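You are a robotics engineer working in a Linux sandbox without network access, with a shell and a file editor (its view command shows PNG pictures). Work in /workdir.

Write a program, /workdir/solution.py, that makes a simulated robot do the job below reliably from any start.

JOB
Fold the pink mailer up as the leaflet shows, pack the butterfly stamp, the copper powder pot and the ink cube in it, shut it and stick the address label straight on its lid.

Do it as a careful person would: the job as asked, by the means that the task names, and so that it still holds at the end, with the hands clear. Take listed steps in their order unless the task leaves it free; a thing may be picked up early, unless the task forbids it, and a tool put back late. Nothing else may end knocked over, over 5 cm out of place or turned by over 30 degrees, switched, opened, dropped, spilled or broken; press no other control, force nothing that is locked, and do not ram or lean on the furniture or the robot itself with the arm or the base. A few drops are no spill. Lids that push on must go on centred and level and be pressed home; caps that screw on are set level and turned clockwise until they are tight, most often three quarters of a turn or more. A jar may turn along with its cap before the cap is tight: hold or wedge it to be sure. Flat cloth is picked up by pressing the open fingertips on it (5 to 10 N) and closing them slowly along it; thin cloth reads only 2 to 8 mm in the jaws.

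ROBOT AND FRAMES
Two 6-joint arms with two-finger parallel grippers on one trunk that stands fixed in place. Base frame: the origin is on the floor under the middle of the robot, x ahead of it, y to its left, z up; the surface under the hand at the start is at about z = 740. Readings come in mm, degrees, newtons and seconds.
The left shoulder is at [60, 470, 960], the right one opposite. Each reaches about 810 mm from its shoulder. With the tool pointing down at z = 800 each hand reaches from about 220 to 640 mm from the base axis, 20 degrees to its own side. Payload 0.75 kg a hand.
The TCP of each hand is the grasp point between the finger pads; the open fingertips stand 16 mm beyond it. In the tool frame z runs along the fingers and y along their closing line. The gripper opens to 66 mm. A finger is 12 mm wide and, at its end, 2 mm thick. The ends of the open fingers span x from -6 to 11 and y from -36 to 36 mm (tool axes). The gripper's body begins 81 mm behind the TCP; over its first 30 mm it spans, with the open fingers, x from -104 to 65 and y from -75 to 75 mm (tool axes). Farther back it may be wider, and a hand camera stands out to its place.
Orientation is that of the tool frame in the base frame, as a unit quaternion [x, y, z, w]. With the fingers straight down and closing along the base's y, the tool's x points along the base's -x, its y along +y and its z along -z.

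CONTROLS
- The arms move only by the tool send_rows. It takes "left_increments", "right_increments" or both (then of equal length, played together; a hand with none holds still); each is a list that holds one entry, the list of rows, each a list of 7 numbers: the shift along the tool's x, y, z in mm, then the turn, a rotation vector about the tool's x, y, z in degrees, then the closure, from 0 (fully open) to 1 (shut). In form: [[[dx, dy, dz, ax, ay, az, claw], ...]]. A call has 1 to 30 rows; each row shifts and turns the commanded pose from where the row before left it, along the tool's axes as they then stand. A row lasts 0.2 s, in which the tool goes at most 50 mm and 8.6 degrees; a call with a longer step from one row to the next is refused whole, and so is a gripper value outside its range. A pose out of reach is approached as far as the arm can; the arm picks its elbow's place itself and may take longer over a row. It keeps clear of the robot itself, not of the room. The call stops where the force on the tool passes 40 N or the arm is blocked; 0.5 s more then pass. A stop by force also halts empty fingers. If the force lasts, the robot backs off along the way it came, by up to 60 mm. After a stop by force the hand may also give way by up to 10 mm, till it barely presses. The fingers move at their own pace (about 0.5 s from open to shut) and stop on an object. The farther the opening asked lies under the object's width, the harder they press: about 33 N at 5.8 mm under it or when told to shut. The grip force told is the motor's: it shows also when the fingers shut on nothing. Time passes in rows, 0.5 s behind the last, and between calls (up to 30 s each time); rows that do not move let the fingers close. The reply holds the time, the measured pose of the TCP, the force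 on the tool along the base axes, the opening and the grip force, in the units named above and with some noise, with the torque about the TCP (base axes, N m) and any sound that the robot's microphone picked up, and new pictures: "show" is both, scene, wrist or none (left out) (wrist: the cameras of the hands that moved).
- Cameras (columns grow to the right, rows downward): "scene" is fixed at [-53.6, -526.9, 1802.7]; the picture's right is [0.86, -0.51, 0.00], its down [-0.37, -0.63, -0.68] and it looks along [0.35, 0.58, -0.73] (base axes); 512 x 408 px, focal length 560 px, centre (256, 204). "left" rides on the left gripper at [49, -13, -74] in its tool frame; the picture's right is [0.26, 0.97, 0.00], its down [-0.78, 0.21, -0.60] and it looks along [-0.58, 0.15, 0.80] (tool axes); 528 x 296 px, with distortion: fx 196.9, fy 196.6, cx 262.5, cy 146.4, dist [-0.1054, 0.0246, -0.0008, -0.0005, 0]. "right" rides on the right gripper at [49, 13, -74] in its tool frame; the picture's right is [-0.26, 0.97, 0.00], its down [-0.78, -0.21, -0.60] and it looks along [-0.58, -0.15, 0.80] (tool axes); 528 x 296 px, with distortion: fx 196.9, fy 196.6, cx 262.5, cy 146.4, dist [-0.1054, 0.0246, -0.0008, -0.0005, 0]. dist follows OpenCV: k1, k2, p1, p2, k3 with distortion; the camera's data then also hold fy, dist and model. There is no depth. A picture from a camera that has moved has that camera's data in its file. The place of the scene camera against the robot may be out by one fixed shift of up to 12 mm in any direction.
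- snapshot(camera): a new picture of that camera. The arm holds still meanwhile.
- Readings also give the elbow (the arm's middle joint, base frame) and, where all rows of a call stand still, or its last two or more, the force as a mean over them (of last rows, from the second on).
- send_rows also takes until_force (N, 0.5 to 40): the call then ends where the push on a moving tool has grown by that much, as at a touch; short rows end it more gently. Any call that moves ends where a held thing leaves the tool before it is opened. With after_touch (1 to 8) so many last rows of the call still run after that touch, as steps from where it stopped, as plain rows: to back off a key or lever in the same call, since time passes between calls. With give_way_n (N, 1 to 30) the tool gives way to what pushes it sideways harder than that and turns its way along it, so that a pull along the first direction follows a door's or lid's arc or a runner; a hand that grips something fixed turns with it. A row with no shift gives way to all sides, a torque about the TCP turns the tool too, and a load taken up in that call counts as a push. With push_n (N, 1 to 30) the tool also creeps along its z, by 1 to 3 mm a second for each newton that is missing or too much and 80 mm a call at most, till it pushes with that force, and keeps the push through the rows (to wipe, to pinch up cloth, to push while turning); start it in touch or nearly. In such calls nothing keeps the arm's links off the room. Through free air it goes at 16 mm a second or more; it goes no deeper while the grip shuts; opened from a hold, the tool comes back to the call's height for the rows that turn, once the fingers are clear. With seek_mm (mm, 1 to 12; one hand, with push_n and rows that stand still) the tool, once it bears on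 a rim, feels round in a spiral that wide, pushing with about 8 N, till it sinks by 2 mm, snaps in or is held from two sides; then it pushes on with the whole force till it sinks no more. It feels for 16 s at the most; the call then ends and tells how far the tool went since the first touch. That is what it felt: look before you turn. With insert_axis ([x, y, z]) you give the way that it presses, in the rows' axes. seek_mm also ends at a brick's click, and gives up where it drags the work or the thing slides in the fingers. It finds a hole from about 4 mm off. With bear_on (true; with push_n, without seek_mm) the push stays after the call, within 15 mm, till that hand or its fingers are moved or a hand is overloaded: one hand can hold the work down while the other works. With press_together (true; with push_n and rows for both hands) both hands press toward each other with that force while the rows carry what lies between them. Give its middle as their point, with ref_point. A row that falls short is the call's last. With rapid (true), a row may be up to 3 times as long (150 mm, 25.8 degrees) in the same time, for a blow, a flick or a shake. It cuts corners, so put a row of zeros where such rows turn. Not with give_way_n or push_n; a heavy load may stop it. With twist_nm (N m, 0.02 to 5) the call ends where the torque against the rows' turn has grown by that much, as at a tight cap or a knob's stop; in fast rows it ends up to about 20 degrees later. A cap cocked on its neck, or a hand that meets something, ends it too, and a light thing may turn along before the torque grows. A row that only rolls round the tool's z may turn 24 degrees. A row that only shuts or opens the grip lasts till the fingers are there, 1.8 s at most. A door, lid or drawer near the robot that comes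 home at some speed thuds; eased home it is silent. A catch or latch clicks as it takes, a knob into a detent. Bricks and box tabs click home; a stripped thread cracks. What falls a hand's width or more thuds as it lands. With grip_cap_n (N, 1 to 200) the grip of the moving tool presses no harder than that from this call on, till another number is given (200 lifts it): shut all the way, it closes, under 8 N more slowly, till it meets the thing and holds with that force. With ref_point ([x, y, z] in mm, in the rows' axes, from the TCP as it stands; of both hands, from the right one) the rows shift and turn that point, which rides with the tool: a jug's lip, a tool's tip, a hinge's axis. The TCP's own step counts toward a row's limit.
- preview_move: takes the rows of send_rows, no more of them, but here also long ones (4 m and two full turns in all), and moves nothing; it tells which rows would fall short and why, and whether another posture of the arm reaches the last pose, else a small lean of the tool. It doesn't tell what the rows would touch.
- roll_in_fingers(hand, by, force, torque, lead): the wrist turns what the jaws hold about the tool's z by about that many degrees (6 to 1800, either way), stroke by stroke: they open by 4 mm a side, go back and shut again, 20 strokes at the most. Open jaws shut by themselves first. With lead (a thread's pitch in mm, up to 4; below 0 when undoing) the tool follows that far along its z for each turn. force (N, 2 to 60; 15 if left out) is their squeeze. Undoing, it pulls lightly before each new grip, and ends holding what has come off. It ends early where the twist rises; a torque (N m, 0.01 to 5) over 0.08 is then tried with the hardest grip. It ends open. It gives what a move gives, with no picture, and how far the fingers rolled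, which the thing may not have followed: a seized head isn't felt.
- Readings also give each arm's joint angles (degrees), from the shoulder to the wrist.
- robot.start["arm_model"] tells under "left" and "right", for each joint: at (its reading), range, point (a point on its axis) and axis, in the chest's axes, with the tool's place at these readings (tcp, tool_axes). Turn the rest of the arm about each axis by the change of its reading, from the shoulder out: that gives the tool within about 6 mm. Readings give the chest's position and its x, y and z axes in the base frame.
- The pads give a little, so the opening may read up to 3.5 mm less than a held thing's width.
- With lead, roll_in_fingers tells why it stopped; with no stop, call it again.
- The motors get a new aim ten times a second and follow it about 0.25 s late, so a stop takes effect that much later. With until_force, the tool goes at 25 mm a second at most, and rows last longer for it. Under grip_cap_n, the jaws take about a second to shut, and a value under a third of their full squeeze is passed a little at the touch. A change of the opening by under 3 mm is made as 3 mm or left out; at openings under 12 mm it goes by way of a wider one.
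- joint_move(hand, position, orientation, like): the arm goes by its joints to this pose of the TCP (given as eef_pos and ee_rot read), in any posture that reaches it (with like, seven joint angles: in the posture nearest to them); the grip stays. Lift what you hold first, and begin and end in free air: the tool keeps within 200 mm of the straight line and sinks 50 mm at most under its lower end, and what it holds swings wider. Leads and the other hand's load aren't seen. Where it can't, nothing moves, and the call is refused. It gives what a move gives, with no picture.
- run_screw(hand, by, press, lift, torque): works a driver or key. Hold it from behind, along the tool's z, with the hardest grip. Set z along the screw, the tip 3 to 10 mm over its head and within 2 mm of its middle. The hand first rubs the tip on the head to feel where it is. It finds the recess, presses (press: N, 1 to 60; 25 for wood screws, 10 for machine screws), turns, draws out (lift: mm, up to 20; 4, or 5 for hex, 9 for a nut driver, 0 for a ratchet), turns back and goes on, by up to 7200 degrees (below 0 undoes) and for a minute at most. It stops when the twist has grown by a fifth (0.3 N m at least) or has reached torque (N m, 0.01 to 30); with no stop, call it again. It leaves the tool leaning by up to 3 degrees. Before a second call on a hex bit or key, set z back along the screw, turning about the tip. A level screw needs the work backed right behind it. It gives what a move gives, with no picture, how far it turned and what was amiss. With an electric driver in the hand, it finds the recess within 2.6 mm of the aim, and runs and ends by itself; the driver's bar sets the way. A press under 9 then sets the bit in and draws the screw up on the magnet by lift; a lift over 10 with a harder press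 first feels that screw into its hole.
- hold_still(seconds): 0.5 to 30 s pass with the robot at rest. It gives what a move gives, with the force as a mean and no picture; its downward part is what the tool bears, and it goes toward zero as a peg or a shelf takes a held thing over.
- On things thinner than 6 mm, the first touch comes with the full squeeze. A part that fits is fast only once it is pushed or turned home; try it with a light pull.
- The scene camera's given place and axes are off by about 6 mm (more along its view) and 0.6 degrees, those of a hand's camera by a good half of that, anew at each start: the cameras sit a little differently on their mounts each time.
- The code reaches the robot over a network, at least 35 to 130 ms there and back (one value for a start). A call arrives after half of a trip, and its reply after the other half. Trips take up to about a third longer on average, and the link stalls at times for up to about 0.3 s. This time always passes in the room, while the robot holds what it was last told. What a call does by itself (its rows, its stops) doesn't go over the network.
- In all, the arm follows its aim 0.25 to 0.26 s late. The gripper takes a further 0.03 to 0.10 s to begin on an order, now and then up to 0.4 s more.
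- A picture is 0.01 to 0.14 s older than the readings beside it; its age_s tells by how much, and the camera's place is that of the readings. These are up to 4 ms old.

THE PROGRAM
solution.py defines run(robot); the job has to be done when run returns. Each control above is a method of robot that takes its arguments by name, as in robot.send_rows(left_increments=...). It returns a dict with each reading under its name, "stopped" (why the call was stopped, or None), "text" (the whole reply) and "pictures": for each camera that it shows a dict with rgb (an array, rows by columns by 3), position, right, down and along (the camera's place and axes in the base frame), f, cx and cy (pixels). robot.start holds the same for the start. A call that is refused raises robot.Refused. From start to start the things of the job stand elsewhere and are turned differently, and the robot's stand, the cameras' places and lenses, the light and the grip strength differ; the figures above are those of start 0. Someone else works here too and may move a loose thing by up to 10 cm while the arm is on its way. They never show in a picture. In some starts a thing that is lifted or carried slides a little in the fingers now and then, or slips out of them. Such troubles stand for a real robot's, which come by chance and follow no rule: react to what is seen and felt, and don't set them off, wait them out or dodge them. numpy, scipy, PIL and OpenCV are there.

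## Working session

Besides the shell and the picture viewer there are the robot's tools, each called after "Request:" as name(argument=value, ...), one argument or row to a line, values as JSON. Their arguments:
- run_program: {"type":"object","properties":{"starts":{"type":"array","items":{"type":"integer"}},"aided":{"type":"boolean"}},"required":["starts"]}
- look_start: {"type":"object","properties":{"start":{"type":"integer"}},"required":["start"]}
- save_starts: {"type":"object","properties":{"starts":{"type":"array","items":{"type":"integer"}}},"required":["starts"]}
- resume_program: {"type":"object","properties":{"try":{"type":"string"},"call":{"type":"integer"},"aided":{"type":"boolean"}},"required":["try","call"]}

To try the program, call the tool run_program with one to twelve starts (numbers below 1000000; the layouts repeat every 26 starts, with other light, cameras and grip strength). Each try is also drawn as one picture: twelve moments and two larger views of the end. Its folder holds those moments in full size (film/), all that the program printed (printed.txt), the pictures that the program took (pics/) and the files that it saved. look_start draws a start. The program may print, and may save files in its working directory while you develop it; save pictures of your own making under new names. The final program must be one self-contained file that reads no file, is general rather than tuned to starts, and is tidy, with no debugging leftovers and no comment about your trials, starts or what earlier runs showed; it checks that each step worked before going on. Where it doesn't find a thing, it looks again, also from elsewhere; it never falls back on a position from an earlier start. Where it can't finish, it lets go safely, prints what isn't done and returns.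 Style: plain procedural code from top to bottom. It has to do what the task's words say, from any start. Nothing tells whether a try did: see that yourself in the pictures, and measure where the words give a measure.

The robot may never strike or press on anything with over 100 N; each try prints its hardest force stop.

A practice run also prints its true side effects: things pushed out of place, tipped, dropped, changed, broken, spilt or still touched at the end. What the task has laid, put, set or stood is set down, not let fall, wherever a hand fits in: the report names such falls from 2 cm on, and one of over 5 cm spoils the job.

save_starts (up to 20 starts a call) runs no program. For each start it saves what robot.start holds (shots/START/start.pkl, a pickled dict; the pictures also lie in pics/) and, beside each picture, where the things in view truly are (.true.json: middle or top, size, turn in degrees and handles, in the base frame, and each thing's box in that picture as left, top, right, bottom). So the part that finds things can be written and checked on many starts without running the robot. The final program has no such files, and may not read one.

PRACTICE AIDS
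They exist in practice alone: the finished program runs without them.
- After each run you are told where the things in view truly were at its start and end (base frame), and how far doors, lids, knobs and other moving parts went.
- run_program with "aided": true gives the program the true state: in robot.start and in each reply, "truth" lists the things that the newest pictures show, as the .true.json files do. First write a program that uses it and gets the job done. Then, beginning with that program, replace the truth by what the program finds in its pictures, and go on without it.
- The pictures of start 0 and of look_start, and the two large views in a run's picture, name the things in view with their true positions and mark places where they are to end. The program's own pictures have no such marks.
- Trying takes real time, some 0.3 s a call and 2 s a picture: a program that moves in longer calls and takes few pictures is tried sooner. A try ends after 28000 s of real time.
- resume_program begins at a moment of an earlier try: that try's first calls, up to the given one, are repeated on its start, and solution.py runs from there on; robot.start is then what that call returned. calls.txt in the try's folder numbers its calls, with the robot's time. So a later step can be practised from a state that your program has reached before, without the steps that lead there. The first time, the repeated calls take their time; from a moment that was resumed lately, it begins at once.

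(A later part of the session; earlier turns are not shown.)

```bash
cd /workdir && sed -n 1,420p src/c_job.py
```

```text
# ---------------------------------------------------------------- poses about the mailer

def at(u, v, z=0.0):
    """A point given in the mailer's frame, with z counted from the table."""
    return np.r_[S['place'][:2], TABLE] + Rz(S['place'][2]) @ [u, v, z]


def lean(azimuth, tilt, roll=0.0):
    """Hand axes with the azimuth counted from the mailer's u."""
    return hand_axes(S['place'][2] + azimuth, tilt, roll)


def pitched(R, angle):
    """Hand axes turned about the mailer's u, the tips toward the lid."""
    return rotv(np.radians(angle) * heading(S['place'][2])) @ R


def sideways(h, tilt=30, pitch=0, roll=None):
    """Hand axes that lean in from the hand's own side, by default with the camera toward the robot."""
    return pitched(lean(90 + 90 * SIDE[h], tilt, 90 * SIDE[h] if roll is None else roll), pitch)


def facing(h, tilt=0):
    return sideways(h, tilt, 19 - tilt / 6)


def side_arc(h, crease, v, angle, radius, ahead=0.0):
    """Point on the arc of a flap that folds in from the hand's side."""
    return at(SIDE[h] * (crease + radius * cos(angle) - ahead), v, radius * sin(angle))


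def front_arc(u, angle, radius, ahead=0.0):
    return at(u, -51.5 - radius * cos(angle) + ahead, radius * sin(angle))


def ear_key(h, wall, width=None, press=0):
    """A grip on the standing back ear when the back wall is at that angle."""
    offset, roll = (20, 0) if h == 'left' else (46, 180)
    p = at(SIDE[h] * 84.8, 51.5 + 25 * cos(wall) - 18 * sin(wall), 1.4 + 25 * sin(wall) + 18 * cos(wall))
    return key(p, lean(90, wall - offset, roll), width, press)


def under_key(v, z, tilt, width=66):
    """The right hand's lower finger under the front wall."""
    return key(at(22, v, z), lean(105, tilt, -90), width, finger=1)


def sweep_key(h, angle, z=16):
    """Shut fingertips on the circle of a front ear."""
    R = sideways(h, np.interp(angle, (20, 80), (8, 24)), np.interp(angle, (20, 90, 150), (22, 0, -12)))
    return key(at(SIDE[h] * (84.8 + 33 * cos(angle)), -51.5 + 33 * sin(angle), z), R, 0)


def side_key(h, u, z, tilt, width, finger=-1):
    """The leading (-1) or the trailing (1) finger of the hand that rolls a side wall over."""
    return key(at(SIDE[h] * u, -14, z), facing(h, tilt), width, finger=finger)


def wall_key(h, width=None, press=0):
    return key(at(SIDE[h] * 85, -14, 26), facing(h), width, press)


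def wing_key(h, angle, radius=30):
    """Fingers that carry a wing of the upright lid round while the rear one stays behind the lid."""
    u, v = 76.8 + radius * cos(angle) + 5 * sin(angle), LID - radius * sin(angle)
    width = max(0, LID + 4 - v)
    return key(at(SIDE[h] * u, v + width / 2, 114), sideways(h, 50 if h == 'left' else 35, roll=180), width)


def tuck_key(angle, radius=36):
    """Shut fingertips on the back of the tuck flap of the upright lid."""
    p = at(0, LID - radius * sin(angle) + 3 * cos(angle), 154.6 + radius * cos(angle) + 4 * sin(angle))
    return key(p, sideways('right', 35, roll=180), 0)


def on_lid(lid, radius):
    """(v, z) of a point on the outside of the lid."""
    return np.array([52.4 - radius * sin(lid) + 1.4 * cos(lid), 54.5 + radius * cos(lid) + 1.4 * sin(lid)])


def on_tuck(lid, tuck, depth):
    a = lid + tuck
    return np.array([52.4 - 100.1 * sin(lid) - depth * sin(a) + 1.4 * cos(a), 54.5 + 100.1 * cos(lid) + depth * cos(a) + 1.4 * sin(a)])


def lid_key(lid):
    return key(at(0, *on_lid(lid, 86)), sideways('right', np.interp(lid, (0, 60), (35, 15)), np.interp(lid, (0, 70), (0, 28)), 0), 0)


def vee_key(front, back, lead=(0, 0), press=0):
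    """The right hand's two fingertips at two points (v, z) in the mailer's middle plane."""
    d = back - front
    v, z = (front + back) / 2 + lead
    return key(at(0, v, z + 1.5), sideways('right', 15, np.degrees(np.arctan2(d[1], d[0])), 0), np.linalg.norm(d), press)


def item_key(name, foot, azimuth, width=None):
    """A grip on a thing whose foot is at that point."""
    item = ITEMS[name]
    return key(foot + item['ahead'] * heading(azimuth) + item['grip'] * UP, hand_axes(azimuth, item['pitch']), width)


def packed_key(name, width=None):
    return item_key(name, at(*ITEMS[name]['goal'], CARD), S['place'][2] + 90, width)


def lay_key(angle, radius, width=0, back=0):
    """The right hand with the label's near end, its far end on the lid."""
    R = lean(90, np.interp(angle, (5, 52), (58, S['label tilt'])), -90)
    return key(at(LABEL_U, 49 - radius * cos(angle) - back, 55.5 + radius * sin(angle)), R, width, finger=1 if width else 0)


def drag_keys(middle, swing, reach, z=CARD, press=0):
    """Both hands' tips on the flat blank, on either side of a point."""
    keys = {}
    for h, s in SIDE.items():
        p = np.r_[middle, TABLE + z] + reach * heading(swing - 90 * s)
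        tilt = np.interp(np.linalg.norm((p - S[h]['point'][1])[:2]), (420, 700), (10, 36))
        keys[h] = key(p, hand_axes(65 * s, tilt, 90 * s), 0, press)
    return keys


# ---------------------------------------------------------------- room to work

def needs(stage):
    """The most demanding keys of a stage, and the angles at which the card then stands."""
    if stage in HANDS:
        h, o, s = stage, other(stage), SIDE[stage]
        return [(o, key(at(-s * 34, 42), sideways(o, 20), 0)), (h, key(at(s * 142, 74), sideways(h, 8), 66, finger=1)),
                (h, key(at(s * 51, 74), sideways(h, 25), 30, finger=1))], {}
    if stage == 'back':
        return [('left', ear_key('left', 0, 33)), ('right', key(at(36, -15), sideways('right', 28), 0))], {}
    if stage == 'front':
        return [('left', ear_key('left', 82, 0)), ('left', ear_key('left', 18, 33)), ('right', under_key(-106, 10, 26)),
                ('right', under_key(-78, 8, 34)), ('right', key(at(14, -108, 20), sideways('right'), 0)),
                ('left', key(at(-10, 33), sideways('left', 30, 9), 0))], {'back': 30}
    if stage in ('left ear', 'right ear'):
        h = stage.split()[0]
        return [(h, key(at(SIDE[h] * 108, -100, 16), sweep_key(h, 0)[1], 0)), (h, sweep_key(h, 90)), (h, sweep_key(h, 162)),
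                (other(h), key(at(0, 0), sideways(other(h), 28), 0))], {'back': 35}
    if stage in ('left side', 'right side'):
        h = stage.split()[0]
        hold = [('right', ear_key('right', a, 33)) for a in (40, 95)] if h == 'left' else [('left', wall_key('left', 0))]
        work = [side_key(h, 208, 10, 30, 66, 1), side_key(h, 160, 60, 34, 14), wall_key(h, 0)]
        return hold + [(h, k) for k in work], {'back': 90, 'left outer': 90 * (h == 'right')}
    lid = [tuck_key(-35, 42), lid_key(-12), lid_key(80), lay_key(52, 74), lay_key(4, 72, 16, 24)]
    return ([('left', packed_key(name, 50)) for name in ITEMS] + [(h, wing_key(h, -40, 38)) for h in HANDS]
            + [('left', wall_key('left', 0))] + [('right', k) for k in lid]), {'back': 90, 'left outer': 90, 'right outer': 90}


def gap(P, names):
    """How far points stay from the things of those names."""
    least = np.full(P.shape[:-1], 99.0)
    for name in names:
        top, yaw = S['seen'][name]
        for middle, half in FEEDER if name == LABEL else [(-ITEMS[name]['size'] * UP / 2, ITEMS[name]['size'] / 2)]:
            Q = np.abs((P - top) @ Rz(yaw) - middle) - half
            least = np.minimum(least, np.linalg.norm(np.maximum(Q, 0), axis=-1) + np.minimum(Q.max(-1), 0))
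    return least


def balls_at(h, goal):
    p, R, width, _ = goal
    balls = hand_balls(h, width)
    return p + (balls[:, :3] - TIP) @ R.T, balls[:, 3]


def hand_room(h, goal, names, shifts=np.zeros((1, 3))):
    """For each shift of a key, the least that is left of the arm's reach, the wrist's bend and the gaps to stand and things."""
    P, r = balls_at(h, goal)
    P = P + shifts[:, None]
    x, y, z = (goal[0] - 216 * goal[1][:, 2] + shifts - S[h]['point'][1]).T
    level = np.hypot(x, y)
    span = np.hypot(level, z)
    slope = np.arctan2(z, level) - np.arccos(np.minimum((span ** 2 - 3450) / (600 * span), 1))
    forearm = np.c_[x / level * np.cos(slope), y / level * np.cos(slope), np.sin(slope)]
    bend = np.degrees(np.arccos(np.minimum(forearm @ goal[1][:, 2], 1)))
    stand = np.hypot(np.maximum(P[..., 0] - 180, 0), np.maximum(P[..., 2] - 833, 0)) - 5
    return np.min([585 - span, bend - 1, (np.minimum(stand, gap(P, names)) - r).min(1)], axis=0)


def card_points(fold, place):
    frames = panel_frames(fold, place)
    return np.vstack([PANEL_EDGE[name][::6] @ R.T + t for name, (R, t) in frames.items()])


def best_shift(keys, card, names, middle, flat):
    """The shift that brings a point of the mailer to where keys and card have most room, and that room."""
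    XY = np.mgrid[280:445:5.0, -100:205:5.0].reshape(2, -1).T
    shifts = np.vstack([np.zeros(3), np.c_[XY - middle[:2], np.zeros(len(XY))]])
    room = np.min([hand_room(h, k, names, shifts) for h, k in keys] + [gap(card + shifts[:, None], names).min(1)], axis=0)
    high = np.vstack([balls_at(h, k)[0] + np.outer(balls_at(h, k)[1], [1, 0, 0]) for h, k in keys] + [card] * flat)
    leaflet = S['far'] + 10 - (high[:, 0] - 0.6 * (high[:, 2] - TABLE)).max() - shifts[:, 0]
    support = middle[0] + shifts[:, 0] - min(S['near'] + 100, 365) + 10
    room = np.min([room, leaflet, support], axis=0)
    i = np.argmax(np.minimum(room, 14) - 0.04 * np.linalg.norm(shifts, axis=1) - 3 * shifts.any(1))
    return shifts[i], room[i]


def best_place(stage, names=None):
    """The shift of the mailer that suits a stage, and the room that it leaves."""
    keys, fold = needs(stage)
    return best_shift(keys, card_points(fold, S['place']), S['seen'] if names is None else names, at(0, 0), not fold)


def make_room(h, stage):
    """Drag the mailer with the hand that holds it to the place for a stage."""
    shift = best_place(stage)[0]
    if shift.any():
        p, R = aimed(h)
        press = S[h]['press']
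        lag = 0.35 * press * shift / np.linalg.norm(shift)
        glide(h, [key(p + shift + lag, R, None, press), key(p + shift, R, None, press)], 4)
        S['place'][:2] += shift[:2]


# ---------------------------------------------------------------- looking and holding

def park(h):
    rise(h, 200)
    travel(h, key([300, -SIDE[h] * 400, 950], hand_axes(SIDE[h] * 20, 0), 66))


def release(h):
    """Let go of the card; a back wall that is held up by its ear is eased back first."""
    if S[h]['holds'] == 'ear' and S['fold']['back'] > 50 and S['fold']['left outer'] < 80:
        turn_ear(h, 42, 4)
    if S[h]['holds']:
        let_go(h)


def aside(h):
    """Take a hand to its place beside the mailer, from where its camera sees it."""
    release(h)
    goal = key(at(0, 0, 200) - [80, SIDE[h] * 150, 0], hand_axes(SIDE[h] * 50, 15), 66)
    if np.linalg.norm(aimed(h)[0] - goal[0]) > 40:
        rise(h, 90)
        travel(h, goal)


def look(*creases):
    """Measure the mailer anew, the free hands standing aside; the creases named may have moved far."""
    for h in HANDS:
        if not S[h]['press']:
            aside(h)
    locate(creases)


def pin(h, u, v, R, force=17):
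    """Hold the base down with the shut fingertips, in place of the other hand."""
    if S[other(h)]['press']:
        aside(other(h))
    release(h)
    height = 12 + 1.5 * (60 - v) * sin(S['fold']['base'])
    descend(h, key(at(u, v, height), R, 0), height + 2 if S[h]['press'] else 110)
    glide(h, [key(at(u, v, CARD), R), key(at(u, v, CARD), R, 0, force)], 3)
    S['fold']['base'] = 0


def pinch(h, part, goal, press, height=110):
    """Take a part of the card between the fingers and bear down on it."""
    descend(h, goal, height)
    grip(h, 0)
    S[h]['holds'] = part
    if S[h]['width'] < 0.8:
        raise Failed('the %s is not between the %s fingers' % (part, h))
    glide(h, [key(*goal[:2], 0, press)], 3)


def turn_ear(h, wall, press, pull=0.0):
    """Swing the back wall to an angle with the table by the ear that the hand holds, pulling toward the front."""
    lead = give(h, pull * heading(S['place'][2] - 90))
    keys = [ear_key(h, a, 0, press) for a in np.linspace(S['fold']['back'] - S['fold']['base'], wall, 6)[1:]]
    glide(h, [(k[0] + lead,) + k[1:] for k in keys], 4, 4)
    S['fold'].update(back=wall, base=0)


def back_off(h):
    """Open a hand, draw it out along its fingers and lift it."""
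    try:
        if S[h]['holds']:
            release(h)
        elif aimed(h)[0][2] < TABLE + 180:
            let_go(h, min(66, S[h]['width'] + 24), 40)
        rise(h, 130)
    except Failed as trouble:
        print('The %s hand did not get clear: %s' % (h, trouble))


def recover():
    """After a trouble: the hand that holds the mailer bears down anew, the other gets clear, and both look."""
    for h in sorted(HANDS, key=lambda h: not S[h]['press']):
        if S[h]['press']:
            glide(h, [key(*aimed(h), None, S[h]['press'])])
        else:
            back_off(h)
    if 'far' in S:
        look(*PANELS)


def attempt(what, act, *args, tries=3):
    """Repeat a step until it reports that it has worked."""
    for _ in range(tries):
        try:
            if act(*args):
                return
        except Failed as trouble:
            print('Trouble while trying to %s: %s' % (what, trouble))
            recover()
    raise Failed('could not ' + what)


# ---------------------------------------------------------------- getting ready

def survey():
    """Find the blank and the other things, and calibrate both arms on pictures of the blank from many sides."""
    for h in HANDS:
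        park(h)
    if not overview():
        return False
    pics, middle = [], at(0, 60)
    for h in HANDS:
        d = middle - S[h]['point'][1]
        azimuth = np.degrees(np.arctan2(d[1], d[0]))
        for back, height, swing, tilt, roll in ((120, 130, -10, 20, 45), (60, 150, 0, 15, 0), (110, 100, 15, 35, -60),
                                                (40, 120, 0, 30, -130), (20, 130, -5, 35, 60), (60, 130, 0, 25, 110)):
            for k in range(30):
                goal = key(middle - (back + 4 * k) * heading(azimuth) + height * UP,
                           hand_axes(azimuth + SIDE[h] * swing, tilt + k, SIDE[h] * roll), 66)
                if np.linalg.norm(goal[0] - 216 * goal[1][:, 2] - S[h]['point'][1]) < 560:
                    break
            travel(h, goal)
            pics.append(view(h))
        park(h)
    if not calibrate(pics):
        return False
    x = card_points({}, S['place'])[:, 0]
    S.update(near=x.min(), far=max(x.max(), 560))
    return all(search(name) for name in list(ITEMS) + [LABEL])


def grasps(name, top, yaw):
    """Azimuths from which the left hand can take a thing at that place, the best first, with the room that each leaves."""
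    d = top - S['left']['point'][1]
    outward = np.degrees(np.arctan2(d[1], d[0]))
    azimuths = outward + np.arange(-90, 91, 15) if name == POT else yaw + np.arange(4) * 90
    rest = [n for n in S['seen'] if n != name]
    options = [(a, hand_room('left', item_key(name, np.r_[top[:2], TABLE], a, 66), rest)[0]) for a in azimuths]
    return sorted(options, key=lambda o: 0.1 * abs(wrap(o[0] - outward)) - min(o[1], 10) + 50 * (abs(wrap(o[0] - outward)) > 100))


def pick_up(name):
    """Take a thing from the table with the left hand and tell from which azimuth."""
    h = 'left'
    for _ in range(4):
        top, yaw = S['seen'][name]
        azimuth = grasps(name, top, yaw)[0][0]
        descend(h, over(item_key(name, np.r_[top[:2], TABLE], azimuth, 66), 62), 100)
        if not spot(name, h):
            if not search(name):
                break
        elif np.linalg.norm(S['seen'][name][0] - top) < 12:
            top, seen_yaw = S['seen'][name]
            azimuth += 0 if name == POT else (seen_yaw - azimuth + 45) % 90 - 45
            goal = item_key(name, np.r_[top[:2], TABLE], azimuth, 66)
            settle(h, over(goal, 45))
            settle(h, goal)
            grip(h, 0, grip_cap_n=20)
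            if not 28 < S[h]['width'] < 54:
                raise Failed('the %s is not in the fingers' % name)
            S['carrying'] = True
            return azimuth
    raise Failed('the %s is not to be found' % name)


def set_down(goal):
    """Lower the thing in the left hand until it stands, let go and lift the hand."""
    h = 'left'
    p, R = goal[:2]
    if S[h]['width'] < 28:
        raise Failed('the thing has slipped out of the fingers')
    settle(h, key(p + 10 * UP, R))
    glide(h, [key(p, R), key(p, R, None, 2)], 3)
    S['carrying'] = False
    grip(h, S[h]['width'] + 9, grip_cap_n=200)
    rise(h, 75)


def working_area():
    """Balls (centres, radii) that the hands and the card will fill while the mailer is folded."""
    start = S['place'].copy()
    S['place'] = np.r_[at(0, 50)[:2] - [50, 0], -90]
    P, r = [card_points({}, start)], []
    for stage in STAGES:
        shift, room = best_place(stage)
        bare, most = best_place(stage, [LABEL])
        S['place'][:2] += (shift if room > min(most, 9) - 3 else bare)[:2]
        keys, fold = needs(stage)
        P.append(card_points(fold, S['place']))
        r += [balls_at(h, k) for h, k in keys]
    S['place'] = start
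    P = np.vstack(P)
    return np.vstack([P] + [b[0] for b in r]), np.concatenate([np.zeros(len(P))] + [b[1] for b in r])


def clear_space():
    """Move the things that lie in the way of the folding farther off."""
    P, r = working_area()
    for name, item in ITEMS.items():
        if (gap(P, [name]) - r).min() > 6:
            continue
        tops = np.array([S['seen'][n][0] for n in ITEMS])
        spots = np.mgrid[S['near'] + 75:S['far'] + 30:10, 100:tops[:, 1].max() + 25:10].reshape(2, -1).T
        rest = tops[[n != name for n in ITEMS], :2]
        low = P[:, 2] - r < TABLE + 45
        room = np.minimum((np.linalg.norm(spots[:, None] - P[low, :2], axis=2) - r[low]).min(1) - 32,
                          np.linalg.norm(spots[:, None] - rest, axis=2).min(1) - 65)
        foot = np.r_[spots[np.argmax(np.minimum(room, 25) - 0.02 * np.linalg.norm(spots - S['seen'][name][0][:2], axis=1))], TABLE]
        turned = S['seen'][name][1] - pick_up(name)
        azimuth = max(np.arange(-90, 31, 15), key=lambda a: min(15, hand_room('left', item_key(name, foot, a, 56), set(S['seen']) - {name})[0])
```

```bash
cd /workdir && sed -n 420,900p src/c_job.py
```

```text
        azimuth = max(np.arange(-90, 31, 15), key=lambda a: min(15, hand_room('left', item_key(name, foot, a, 56), set(S['seen']) - {name})[0])
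                      - 0.05 * abs(a + 25))
        goal = item_key(name, foot, azimuth)
        descend('left', over(goal, 70), 70)
        set_down(goal)
        S['seen'][name] = foot + item['size'] * UP, azimuth + turned
        if not spot(name, 'left'):
            return False
    return True


def turn_blank():
    """Slide the flat blank round under both hands' fingertips until its lid points away from the robot."""
    look()
    yaw = S['place'][2]
    whole = wrap(-90 - yaw)
    if abs(whole) < 5 and np.linalg.norm(best_place('left')[0]) < 30:
        return True
    turn, first, v, reach = whole, -whole, 0, 118  # the fingers stand on the two sides
    if abs(whole) > 40 or min(hand_room(h, k, S['seen'])[0] for h, k in drag_keys(at(0, 0)[:2], first, reach).items()) < 3:
        turn = np.clip(2 * whole, -60, 60)  # or close together in the middle, where they slip by half
        first, v, reach = -turn / 2, 50, 72
    middle = at(0, v)[:2]

    def turned(angle):
        return np.r_[middle - v * heading(yaw + angle + 90)[:2], yaw + angle]

    card = np.vstack([card_points({}, turned(a)) for a in np.linspace(0, turn, 2 + int(abs(turn) / 15))])
    keys = [item for a in (first, first + turn) for item in drag_keys(middle, a, reach).items()]
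    free = best_shift(keys, card, S['seen'], middle, True)[0][:2]
    S['place'] = turned(turn) + np.r_[free, 0]
    final = np.zeros(2) if v else best_place('left')[0][:2]
    way = [(middle, first), (middle + free, first), (middle + free, first + 1.1 * turn + 2 * np.sign(turn)),
           (middle + free + final, first + turn)]
    for h, k in drag_keys(middle, first, reach, 12).items():
        descend(h, k)
    rows = [drag_keys(middle, first, reach, z, press) for z, press in ((9, 0), (6, 0), (CARD, 0), (CARD, 4), (CARD, 7), (CARD, 10))]
    for (p0, a0), (p1, a1) in zip(way, way[1:]):
        n = int(max(np.linalg.norm(p1 - p0) / 5, abs(a1 - a0) / 2.5)) + 1
        rows += [drag_keys(p0 + f * (p1 - p0), a0 + f * (a1 - a0), reach, CARD, 10) for f in np.arange(1, n + 1) / n]
    rows += [drag_keys(*way[-1], reach, z, press) for z, press in ((CARD, 5), (CARD, 0), (10, 0), (25, 0))]
    play({h: solve(h, [row[h] for row in rows]) for h in HANDS})
    S['place'] = turned(turn / 2 if v else turn) + np.r_[free + final, 0]
    return False


# ---------------------------------------------------------------- folding the tray

def fold_back_ear(h):
    """Lift a back ear by the friction of a finger on its edge and fold it flat over, so that it springs back to upright."""
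    o, name = other(h), h + ' back ear'

    def ear(angle, radius, lead=0, tilt=8, width=66):
        return key(side_arc(h, 84.8, 74, angle, radius) + lead, sideways(h, tilt), width, finger=1)

    pin(o, -SIDE[h] * 34, 42, sideways(o, 20))
    make_room(o, h)
    look()
    inward = heading(S['place'][2] + 90 + 90 * SIDE[h])
    descend(h, ear(0, 54.4, 8 * UP))
    if S['fold'][name] < 18:
        lead = give(h, 9 * inward) * [1, 1, 0.6]
        glide(h, [ear(0, 54.4, -2.5 * UP), ear(0, 48.4, -2 * UP), ear(0, 48.4, lead - 2 * UP)], 2)
        glide(h, [ear(a, 48.4, lead - 2 * UP) for a in range(5, 56, 5)], 3)
        glide(h, [ear(50, 62.4), ear(25, 60.4), ear(8, 56.4)])
    glide(h, [ear(a, 48.4, 4 * inward - min(14, 48.4 * sin(a) - 6) * UP, 8, 66 - 36 * (a - 25) / 65) for a in np.linspace(25, 90, 9)]
          + [ear(a, 34, 2 * UP, 8 + 17 * (a - 90) / 90, 30) for a in np.linspace(105, 180, 8)], 6)
    glide(h, [ear(a, 34 + (180 - a) / 4, 0, 25, 30) for a in np.linspace(165, 90, 6)], 8)
    S['fold'][name] = 91
    look(name)
    return S['fold'][name] > 78


def fold_back_wall():
    """Break the back wall's crease by its standing ear, the other hand holding the base down at first."""
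    h, o = 'left', 'right'
    pin(o, 36, -15, sideways(o, 28), 20)
    if S['fold']['back'] < 15:
        make_room(o, 'back')
    look('back')
    pinch(h, 'ear', ear_key(h, S['fold']['back'], 33), 2)
    turn_ear(h, 50, 5, 7)
    turn_ear(h, 52, 12)
    aside(o)
    make_room(h, 'front')
    turn_ear(h, 86, 12, 4)
    turn_ear(h, 36, 4)
    look('base', 'back')
    return S['fold']['back'] > 31


def start_front_wall():
    """Rock the base up by the back wall, get a finger under the front wall and give that its first fold."""
    h = 'right'
    if not S['left']['holds']:
        aside('left')
        look('back')
        pinch('left', 'ear', ear_key('left', S['fold']['back'], 33), 4)
    rest = S['fold']['back']
    turn_ear('left', rest - 18, 4)
    S['fold'].update(back=rest, base=18)
    look('base', 'back')
    descend(h, under_key(-112, 45, 20, 56))
    glide(h, [under_key(-106, 10, 26), under_key(-78, 8, 34)], 8)
    let_go('left')
    pin('left', -10, 0, sideways('left', 33), 20)
    keys = [key(front_arc(22, a, min(42, 28 + a / 5)) + 2 * UP, lean(105 + a / 4, 38 - a / 8, -90), 66 - a / 3, finger=1)
            for a in np.linspace(30, 102, 6)]
    glide(h, keys, 6)
    glide(h, [key(front_arc(22, a, r), keys[-1][1], 40, finger=1) for a, r in ((60, 46), (42, 56), (42, 70))], 8)
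    S['fold']['front'] = 42
    look('front', 'back')
    return S['fold']['front'] > 28


def fold_front_wall():
    """Fold the front wall flat onto the base, so that it springs back to upright."""
    h = 'right'
    R = sideways(h)
    pin('left', -10, 33, sideways('left', 30, 9), 20)
    make_room('left', 'front')
    look()
    descend(h, key(at(14, -108, 20), R, 0))
    glide(h, [key(front_arc(14, a, 54, -7) - 14 * UP, R) for a in (42, 55, 70, 85)]
          + [key(front_arc(14, a, 44, -4) + 2 * UP, R) for a in np.linspace(100, 180, 7)])
    glide(h, [key(aimed(h)[0], R, 0, 8)], 3)
    glide(h, [key(front_arc(14, a, 44 + (180 - a) / 4), R) for a in np.linspace(165, 90, 6)], 8)
    S['fold'].update({'front': 87, 'left front ear': -30, 'right front ear': -30})
    look('front', 'left front ear', 'right front ear')
    return S['fold']['front'] > 76


def fold_front_ear(h):
    """Sweep a front ear round against the wall, which the other hand keeps leaning out a little."""
    s, o, name = SIDE[h], other(h), h + ' front ear'
    pin(o, 0, -29, sideways(o, 28))
    make_room(o, h + ' ear')
    glide(o, [key(aimed(o)[0], sideways(o, 28, 5), 0, S[o]['press'])], 3, 3)
    look('front')
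    R = sweep_key(h, 0)[1]
    descend(h, key(at(s * 108, -106, 70), R, 0), 100)
    glide(h, [key(at(s * 108, -96, 16), R)], 15, free=True)
    glide(h, [sweep_key(h, a) for a in np.r_[-40:36:15, 50:163:16]])
    glide(h, [sweep_key(h, 135, 20), sweep_key(h, 110, 45), sweep_key(h, 90, 80)], 8)
    S['fold'][name] = 85
    look(name, 'front')
    return S['fold'][name] > 72


def right_front_wall():
    """Nudge the front wall upright."""
    h = 'left'
    R = sideways(h, 24, 15)
    pin('right', 5, 5, sideways('right', 28))
    look()
    descend(h, key(at(-45, -80, 44), R, 0))
    glide(h, [key(at(-45, -54, 44), R)], 3)
    glide(h, [key(at(-45, -72, 48), R), key(at(-50, -72, 100), R)], 10)
    S['fold']['front'] = 88
    look('front')
    return S['fold']['front'] > 82


def hold_for(h):
    """Have the other hand hold the mailer while this one works on its side: by the back ear, or by the finished side."""
    o = other(h)
    if h == 'right' and not S[o]['holds']:
        pinch(o, 'wall', wall_key(o, 24), 8, 75)
        make_room(o, 'right side')
    if h == 'left' and not S[o]['holds']:
        pin(o, 5, 5, sideways(o, 28))
        make_room(o, 'left side')
        aside(o)
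        look('back')
        pinch(o, 'ear', ear_key(o, S['fold']['back'], 33), 6)
    set_back_wall(h, 82)
    look()


def set_back_wall(h, angle):
    """Until the left side locks it, the back wall leans back for that side to pass the lid, then stands square."""
    if h == 'left' and S['fold']['left outer'] < 80:
        turn_ear('right', angle, 11)


def heel(h, angle):
    """Tip the mailer about its lower edge on the side of the hand that holds it."""
    (p, R), edge = aimed(h), at(SIDE[h] * 88, 0)
    Q = rotv(np.radians(SIDE[h] * angle) * heading(S['place'][2] + 90))
    glide(h, [key(edge + Q @ (p - edge), Q @ R, None, S[h]['press'])], 3, 2)


def crease_side(h):
    """Get a finger under a side, stand its outer wall against the ears and break the crease on top of it."""
    creases = [h + ' outer', h + ' top', h + ' inner']

    def about_foot(angle, radius):
        return side_key(h, 88.2 + radius * cos(angle), 1.4 + radius * sin(angle), 30, 66, 1)

    def about_top(angle, radius, lead=0):
        u, z = 88.2 - radius * sin(angle) - lead * cos(angle), 54.4 + radius * cos(angle) - lead * sin(angle)
        return side_key(h, u, z, np.interp(angle, (60, 120), (30, 22)), np.interp(angle, (40, 120), (66, 36)), 1)

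    hold_for(h)
    S['clicked'] = False
    heel(other(h), 6.5)
    descend(h, side_key(h, 208, 10, 30, 66, 1))
    glide(h, [side_key(h, 187, 10, 30, 66, 1)])
    probe('heeled')
    heel(other(h), -6.5)
    glide(h, [about_foot(a, r) for a, r in ((15, 98), (30, 96), (45, 94), (60, 90), (75, 84), (88, 79))])
    probe('up')
    glide(h, [about_top(a, r, 9) for a, r in ((10, 25), (40, 27), (70, 31))], 4)
    probe('70')
    set_back_wall(h, 95)
    glide(h, [about_top(a, r, 6) for a, r in ((95, 35), (118, 40))], 4)
    probe('118')
    glide(h, [about_top(90, 40), about_top(55, 42)] + [side_key(h, u, z, 30, 66, 1) for u, z in ((90, 92), (135, 90), (150, 120))], 8)
    S['fold'].update(zip(creases, (40, 48, 8)))
    look(*creases)
    return S['fold'][creases[1]] + S['fold'][creases[2]] > 35


def roll_side(h):
    """Stand an outer wall up, curl its inner wall over the ears and press the tab into its slot."""
    o, creases = other(h), [h + ' outer', h + ' top', h + ' inner']
    hold_for(h)
    outer, top, inner = [S['fold'][name] for name in creases]
    if top + inner < 80:
        descend(h, side_key(h, 160, 60, 34, 14), 120)
        glide(h, [side_key(h, 88.2 + 76 * cos(a), 1.4 + 76 * sin(a), 33 - (a - 45) / 8, 14 + (a - 45) / 4) for a in np.linspace(55, 108, 6)]
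              + [side_key(h, 57, 60, 25, 36)])
    else:  # the side is hooked over already: the trailing finger stands it up
        keys = [side_key(h, 90 + 54 * cos(a) - 9 * sin(tilt) + gap, 54 * sin(a) - 8 * cos(tilt), tilt, 66, 1)
                for a, tilt, gap in zip(np.linspace(outer, 90, 4), (10, 18, 26, 34), (4, 0, 0, -2))]
        descend(h, keys[0], 120)
        glide(h, keys[1:] + [side_key(h, 46, 62, 28, 50)], 4)
    probe('over')
    set_back_wall(h, 95)
    glide(h, [side_key(h, 51, 45, 25, 42), side_key(h, 53, 26, 18, 38), side_key(h, 60, 15, 9, 29)], 3)
    probe('curl')
    z = where(h, fingertip(aimed(h)[1], S[h]['width'], -1))[0][2] - TABLE + 4
    glide(h, [side_key(h, 61, z, 8, 28), side_key(h, 74, z + 2, 1, 14), side_key(h, 79, z + 2, 0, 0)], 3)
    grip(h, 0)
    probe('pinch')
    grip(h, 0, grip_cap_n=10)
    p, R = where(h)
    for press in (10, 18):
        glide(h, [key(p, R, 0, press)], 3)
    probe('pushed')
    glide(h, [key(where(h)[0], R, 0)], 3)
    grip(h, 33, grip_cap_n=200)
    rise(h, 75)
    probe('free')
    p, R = at(SIDE[h] * 83.5, -16, 57), facing(h)
    settle(h, key(p + 12 * UP, R, 0))
    for press in (13, 22):
        glide(h, [key(p, R, 0, press)], 3)
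    rise(h, 75)
    S['fold'].update(dict.fromkeys(creases, 90))
    if h == 'left' and S['clicked']:
        let_go(o, 22, 12)
    look(*creases)
    return S['clicked']


# ---------------------------------------------------------------- packing and shutting

def place_tray():
    """Slide the tray to where it is packed, shut and labelled."""
    h = 'left'
    if not S[h]['holds']:
        pinch(h, 'wall', wall_key(h, 24), 8, 75)
    make_room(h, 'tray')
    let_go(h)
    look()
    return np.linalg.norm(best_place('tray')[0]) < 15


def pack(name):
    h = 'left'
    gate = key(at(-200, -35, 100), packed_key(name)[1])
    if packed(name):
        return True
    descend(h, gate)
    pick_up(name)
    descend(h, gate, 100)
    locate(())
    goal = packed_key(name)
    glide(h, [key(at(ITEMS[name]['goal'][0], -25, 85), goal[1])], 15, 7, True)
    settle(h, over(goal, 72))
    set_down(goal)
    S['seen'][name] = at(*ITEMS[name]['goal'], CARD + ITEMS[name]['size'][2]), S['place'][2]
    glide(h, [key(at(ITEMS[name]['goal'][0], -20, 90), goal[1], 66)], 15, 7, True)
    found = spot(name, h)
    glide(h, [gate], 20, 7, True)
    return (found or search(name)) and packed(name)


def packed(name):
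    u, v, z = (S['seen'][name][0] - at(0, 0)) @ Rz(S['place'][2])
    return abs(u) < 55 and abs(v) < 32 and z < 50


def fold_wing(h):
    descend(h, wing_key(h, -40, 38), 170)
    glide(h, [wing_key(h, a) for a in np.r_[-15:166:15, 175]])
    grip(h, 0)


def leave_wing(h):
    glide(h, [wing_key(h, a, r) for a, r in ((175, 30), (150, 30), (120, 30), (90, 30), (55, 36), (40, 60))], 8)
    rise(h, 170)
    S['fold'][h + ' wing'] = 100


def fold_lid_flaps():
    """Fold both wings and the tuck flap of the upright lid, one hand always holding the lid."""
    h = 'right'
    look()
    pinch(h, 'lid', key(at(10, LID, 134), sideways(h, 35, roll=180), 40), 6, 225)
    fold_wing('left')
    glide('left', [key(*aimed('left'), 0, 6)], 3)
    let_go(h, 30, 110)
    fold_wing(h)
    leave_wing(h)
    descend(h, tuck_key(-35, 42), 225)
    glide(h, [tuck_key(a) for a in (-15, 0, 15, 30, 45, 60, 75, 90, 105, 118, 130)])
    glide(h, [tuck_key(a, r) for a, r in ((100, 36), (70, 38), (40, 42), (20, 70))], 8)
    S['fold']['tuck'] = 55
    leave_wing('left')
    look('left wing', 'right wing', 'tuck', 'lid')
    return min(S['fold']['left wing'], S['fold']['right wing']) > 86 and S['fold']['tuck'] > 35


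def shut_lid():
    """Break the lid's crease, then bring the lid down with one finger on it and one holding the tuck flap in."""
    h, o = 'right', 'left'
    span = np.array([cos(28), sin(28)])

    def on_flap(lid, tuck, lead):
        return vee_key(on_tuck(lid, tuck, 33), on_tuck(lid, tuck, 33) + 40 * span, lead)

    def on_both(lid, tuck, depth, lead):
        return vee_key(on_tuck(lid, tuck, depth), on_lid(lid, 76), lead)

    def on_top(lid, radius, lead=(0, 0), press=0):
        return vee_key(on_lid(lid, radius) - 60 * span, on_lid(lid, radius), lead, press)

    R = sideways(o, 35)
    descend(o, key(at(-86, 5, 68), R, 0), 130)
    glide(o, [key(at(-86, 5, 56), R), key(at(-86, 5, 56), R, 0, 20)], 3)
    look()
    clear = vee_key(np.array([-20, 146]), np.array([-20, 146]) + 10 * span)
    if S['fold']['lid'] < 30:
        descend(h, lid_key(-12), 220)
        glide(h, [lid_key(a) for a in range(0, 81, 10)], 7)
        glide(h, [lid_key(a) for a in (65, 50, 36)] + [clear], 8)
    else:
        descend(h, clear, 200)
    glide(h, [on_flap(38, 50, (0, 0))], 8)
    glide(h, [on_flap(48, 55, (0, -2)), on_flap(55, 64, (1, -3)), on_flap(56, 80, (4, -3)), on_both(55, 98, 32, (7, -2)),
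              on_both(55, 109, 31, (9, -2)), on_both(65, 108, 30, (9, -3)), on_both(76, 106, 25, (9, -4))], 4)
    glide(h, [on_top(78, 80, (0, -4))], 2)
    glide(h, [on_top(90, 82, (0, -2)), on_top(90, 82, press=12)], 3)
    rise(h, 130)
    rise(o, 130)
    S['fold'].update(lid=90, tuck=90)
    look('lid', 'tuck')
    return S['fold']['lid'] > 85 and S['fold']['tuck'] > 80


# ---------------------------------------------------------------- the label

def label_key(y, z, width, tilt=None):
    """The right hand's lower fingertip at a place along the label in the feeder."""
    middle, yaw = S['seen'][LABEL]
    return key(middle + y * heading(yaw + 90) + z * UP, hand_axes(yaw + 90, tilt or S['label tilt'], -90), width, finger=1)


def take_label():
    """Pinch the end of the label that stands out of the feeder and peel it off."""
    h = 'right'
    room = {tilt: min(8, hand_room(h, label_key(-62, -12, 40, tilt), [])[0]) - 0.2 * abs(tilt - 45) for tilt in range(36, 55, 3)}
    S['label tilt'] = max(room, key=room.get)
    descend(h, label_key(-66, 45, 40), 170)
    if not spot(LABEL, h) and not search(LABEL):
        return False
    descend(h, label_key(-62, -12, 40), 100)
    glide(h, [label_key(-36, -12, 40)], 4)
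    glide(h, [label_key(-33, -6, 25), label_key(-32, 0, 8)], 2)
    grip(h, 0)
    glide(h, [label_key(-30, 20, 0), label_key(-35, 45, 0), label_key(-60, 80, 0)], 3)
    return True


def stick_label():
    """Set the label's far end on the lid, lay it down toward the front and press it on all over."""
    h, o = 'right', 'left'
    R = sideways(o, 30)
    look()
    if not take_label():
        return False
    descend(h, over(lay_key(52, 74), 130), 150)
    settle(h, over(lay_key(52, 74), 122))
    glide(h, [lay_key(a, r) for a, r in ((52, 74), (48, 73.8), (40, 73.5), (30, 73), (20, 72.5), (12, 72), (6, 72))], 3)
    descend(o, key(at(LABEL_U, 35, 70), R, 0))
    glide(o, [key(at(LABEL_U, 35, 56), R), key(at(LABEL_U, 35, 56), R, 0, 4)], 3)
    glide(h, [lay_key(6, 72, 16), lay_key(4, 72, 16, 12), lay_key(6, 72, 16, 24)], 2)
    aside(h)
    for u, v in [(u, v) for v in (30, 0, -30) for u in (0, -22, 22)]:
        p = at(LABEL_U + u, v, 56)
        glide(o, [key(aimed(o)[0], R), key(aimed(o)[0] + 10 * UP, R), key(p + 10 * UP, R), key(p, R), key(p, R, 0, 5)], 4)
    rise(o)
    look()
    S['seen'][LABEL] = at(LABEL_U, 0, 56), S['place'][2]
    return spot(LABEL, h) or spot(LABEL, o)


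# ---------------------------------------------------------------- the job

def steps():
    """What has to be done, in order: its name, how often to try, the function and its arguments."""
    todo = [('find the things', 3, survey), ('clear a space for folding', 3, clear_space), ('turn the blank', 10, turn_blank)]
    todo += [('fold the %s back ear' % h, 3, fold_back_ear, h) for h in HANDS]
    todo += [('fold the back wall', 3, fold_back_wall), ('lift the front wall', 3, start_front_wall), ('fold the front wall', 3, fold_front_wall)]
    todo += [('fold the %s front ear' % h, 3, fold_front_ear, h) for h in HANDS[::-1]]
    todo += [('set the front wall upright', 3, right_front_wall)]
    for h in HANDS:
        todo += [('crease the %s side' % h, 3, crease_side, h), ('roll the %s side over' % h, 4, roll_side, h)]
    todo += [('place the tray', 3, place_tray)] + [('pack the ' + name, 4, pack, name) for name in ITEMS]
    return todo + [('fold the flaps of the lid', 3, fold_lid_flaps), ('shut the lid', 3, shut_lid), ('stick the label on', 1, stick_label)]


def run(robot):
    setup(robot)
    todo = steps()
    try:
        while todo:
            what, tries, act, *args = todo[0]
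            attempt(what, act, *args, tries=tries)
            todo.pop(0)
    except (Failed, robot.Refused) as trouble:
        print('Stopped: %s. Not done: %s.' % (trouble, '; '.join(step[0] for step in todo)))
        for h in sorted(HANDS, key=lambda h: S[h]['press']):
            back_off(h)
```

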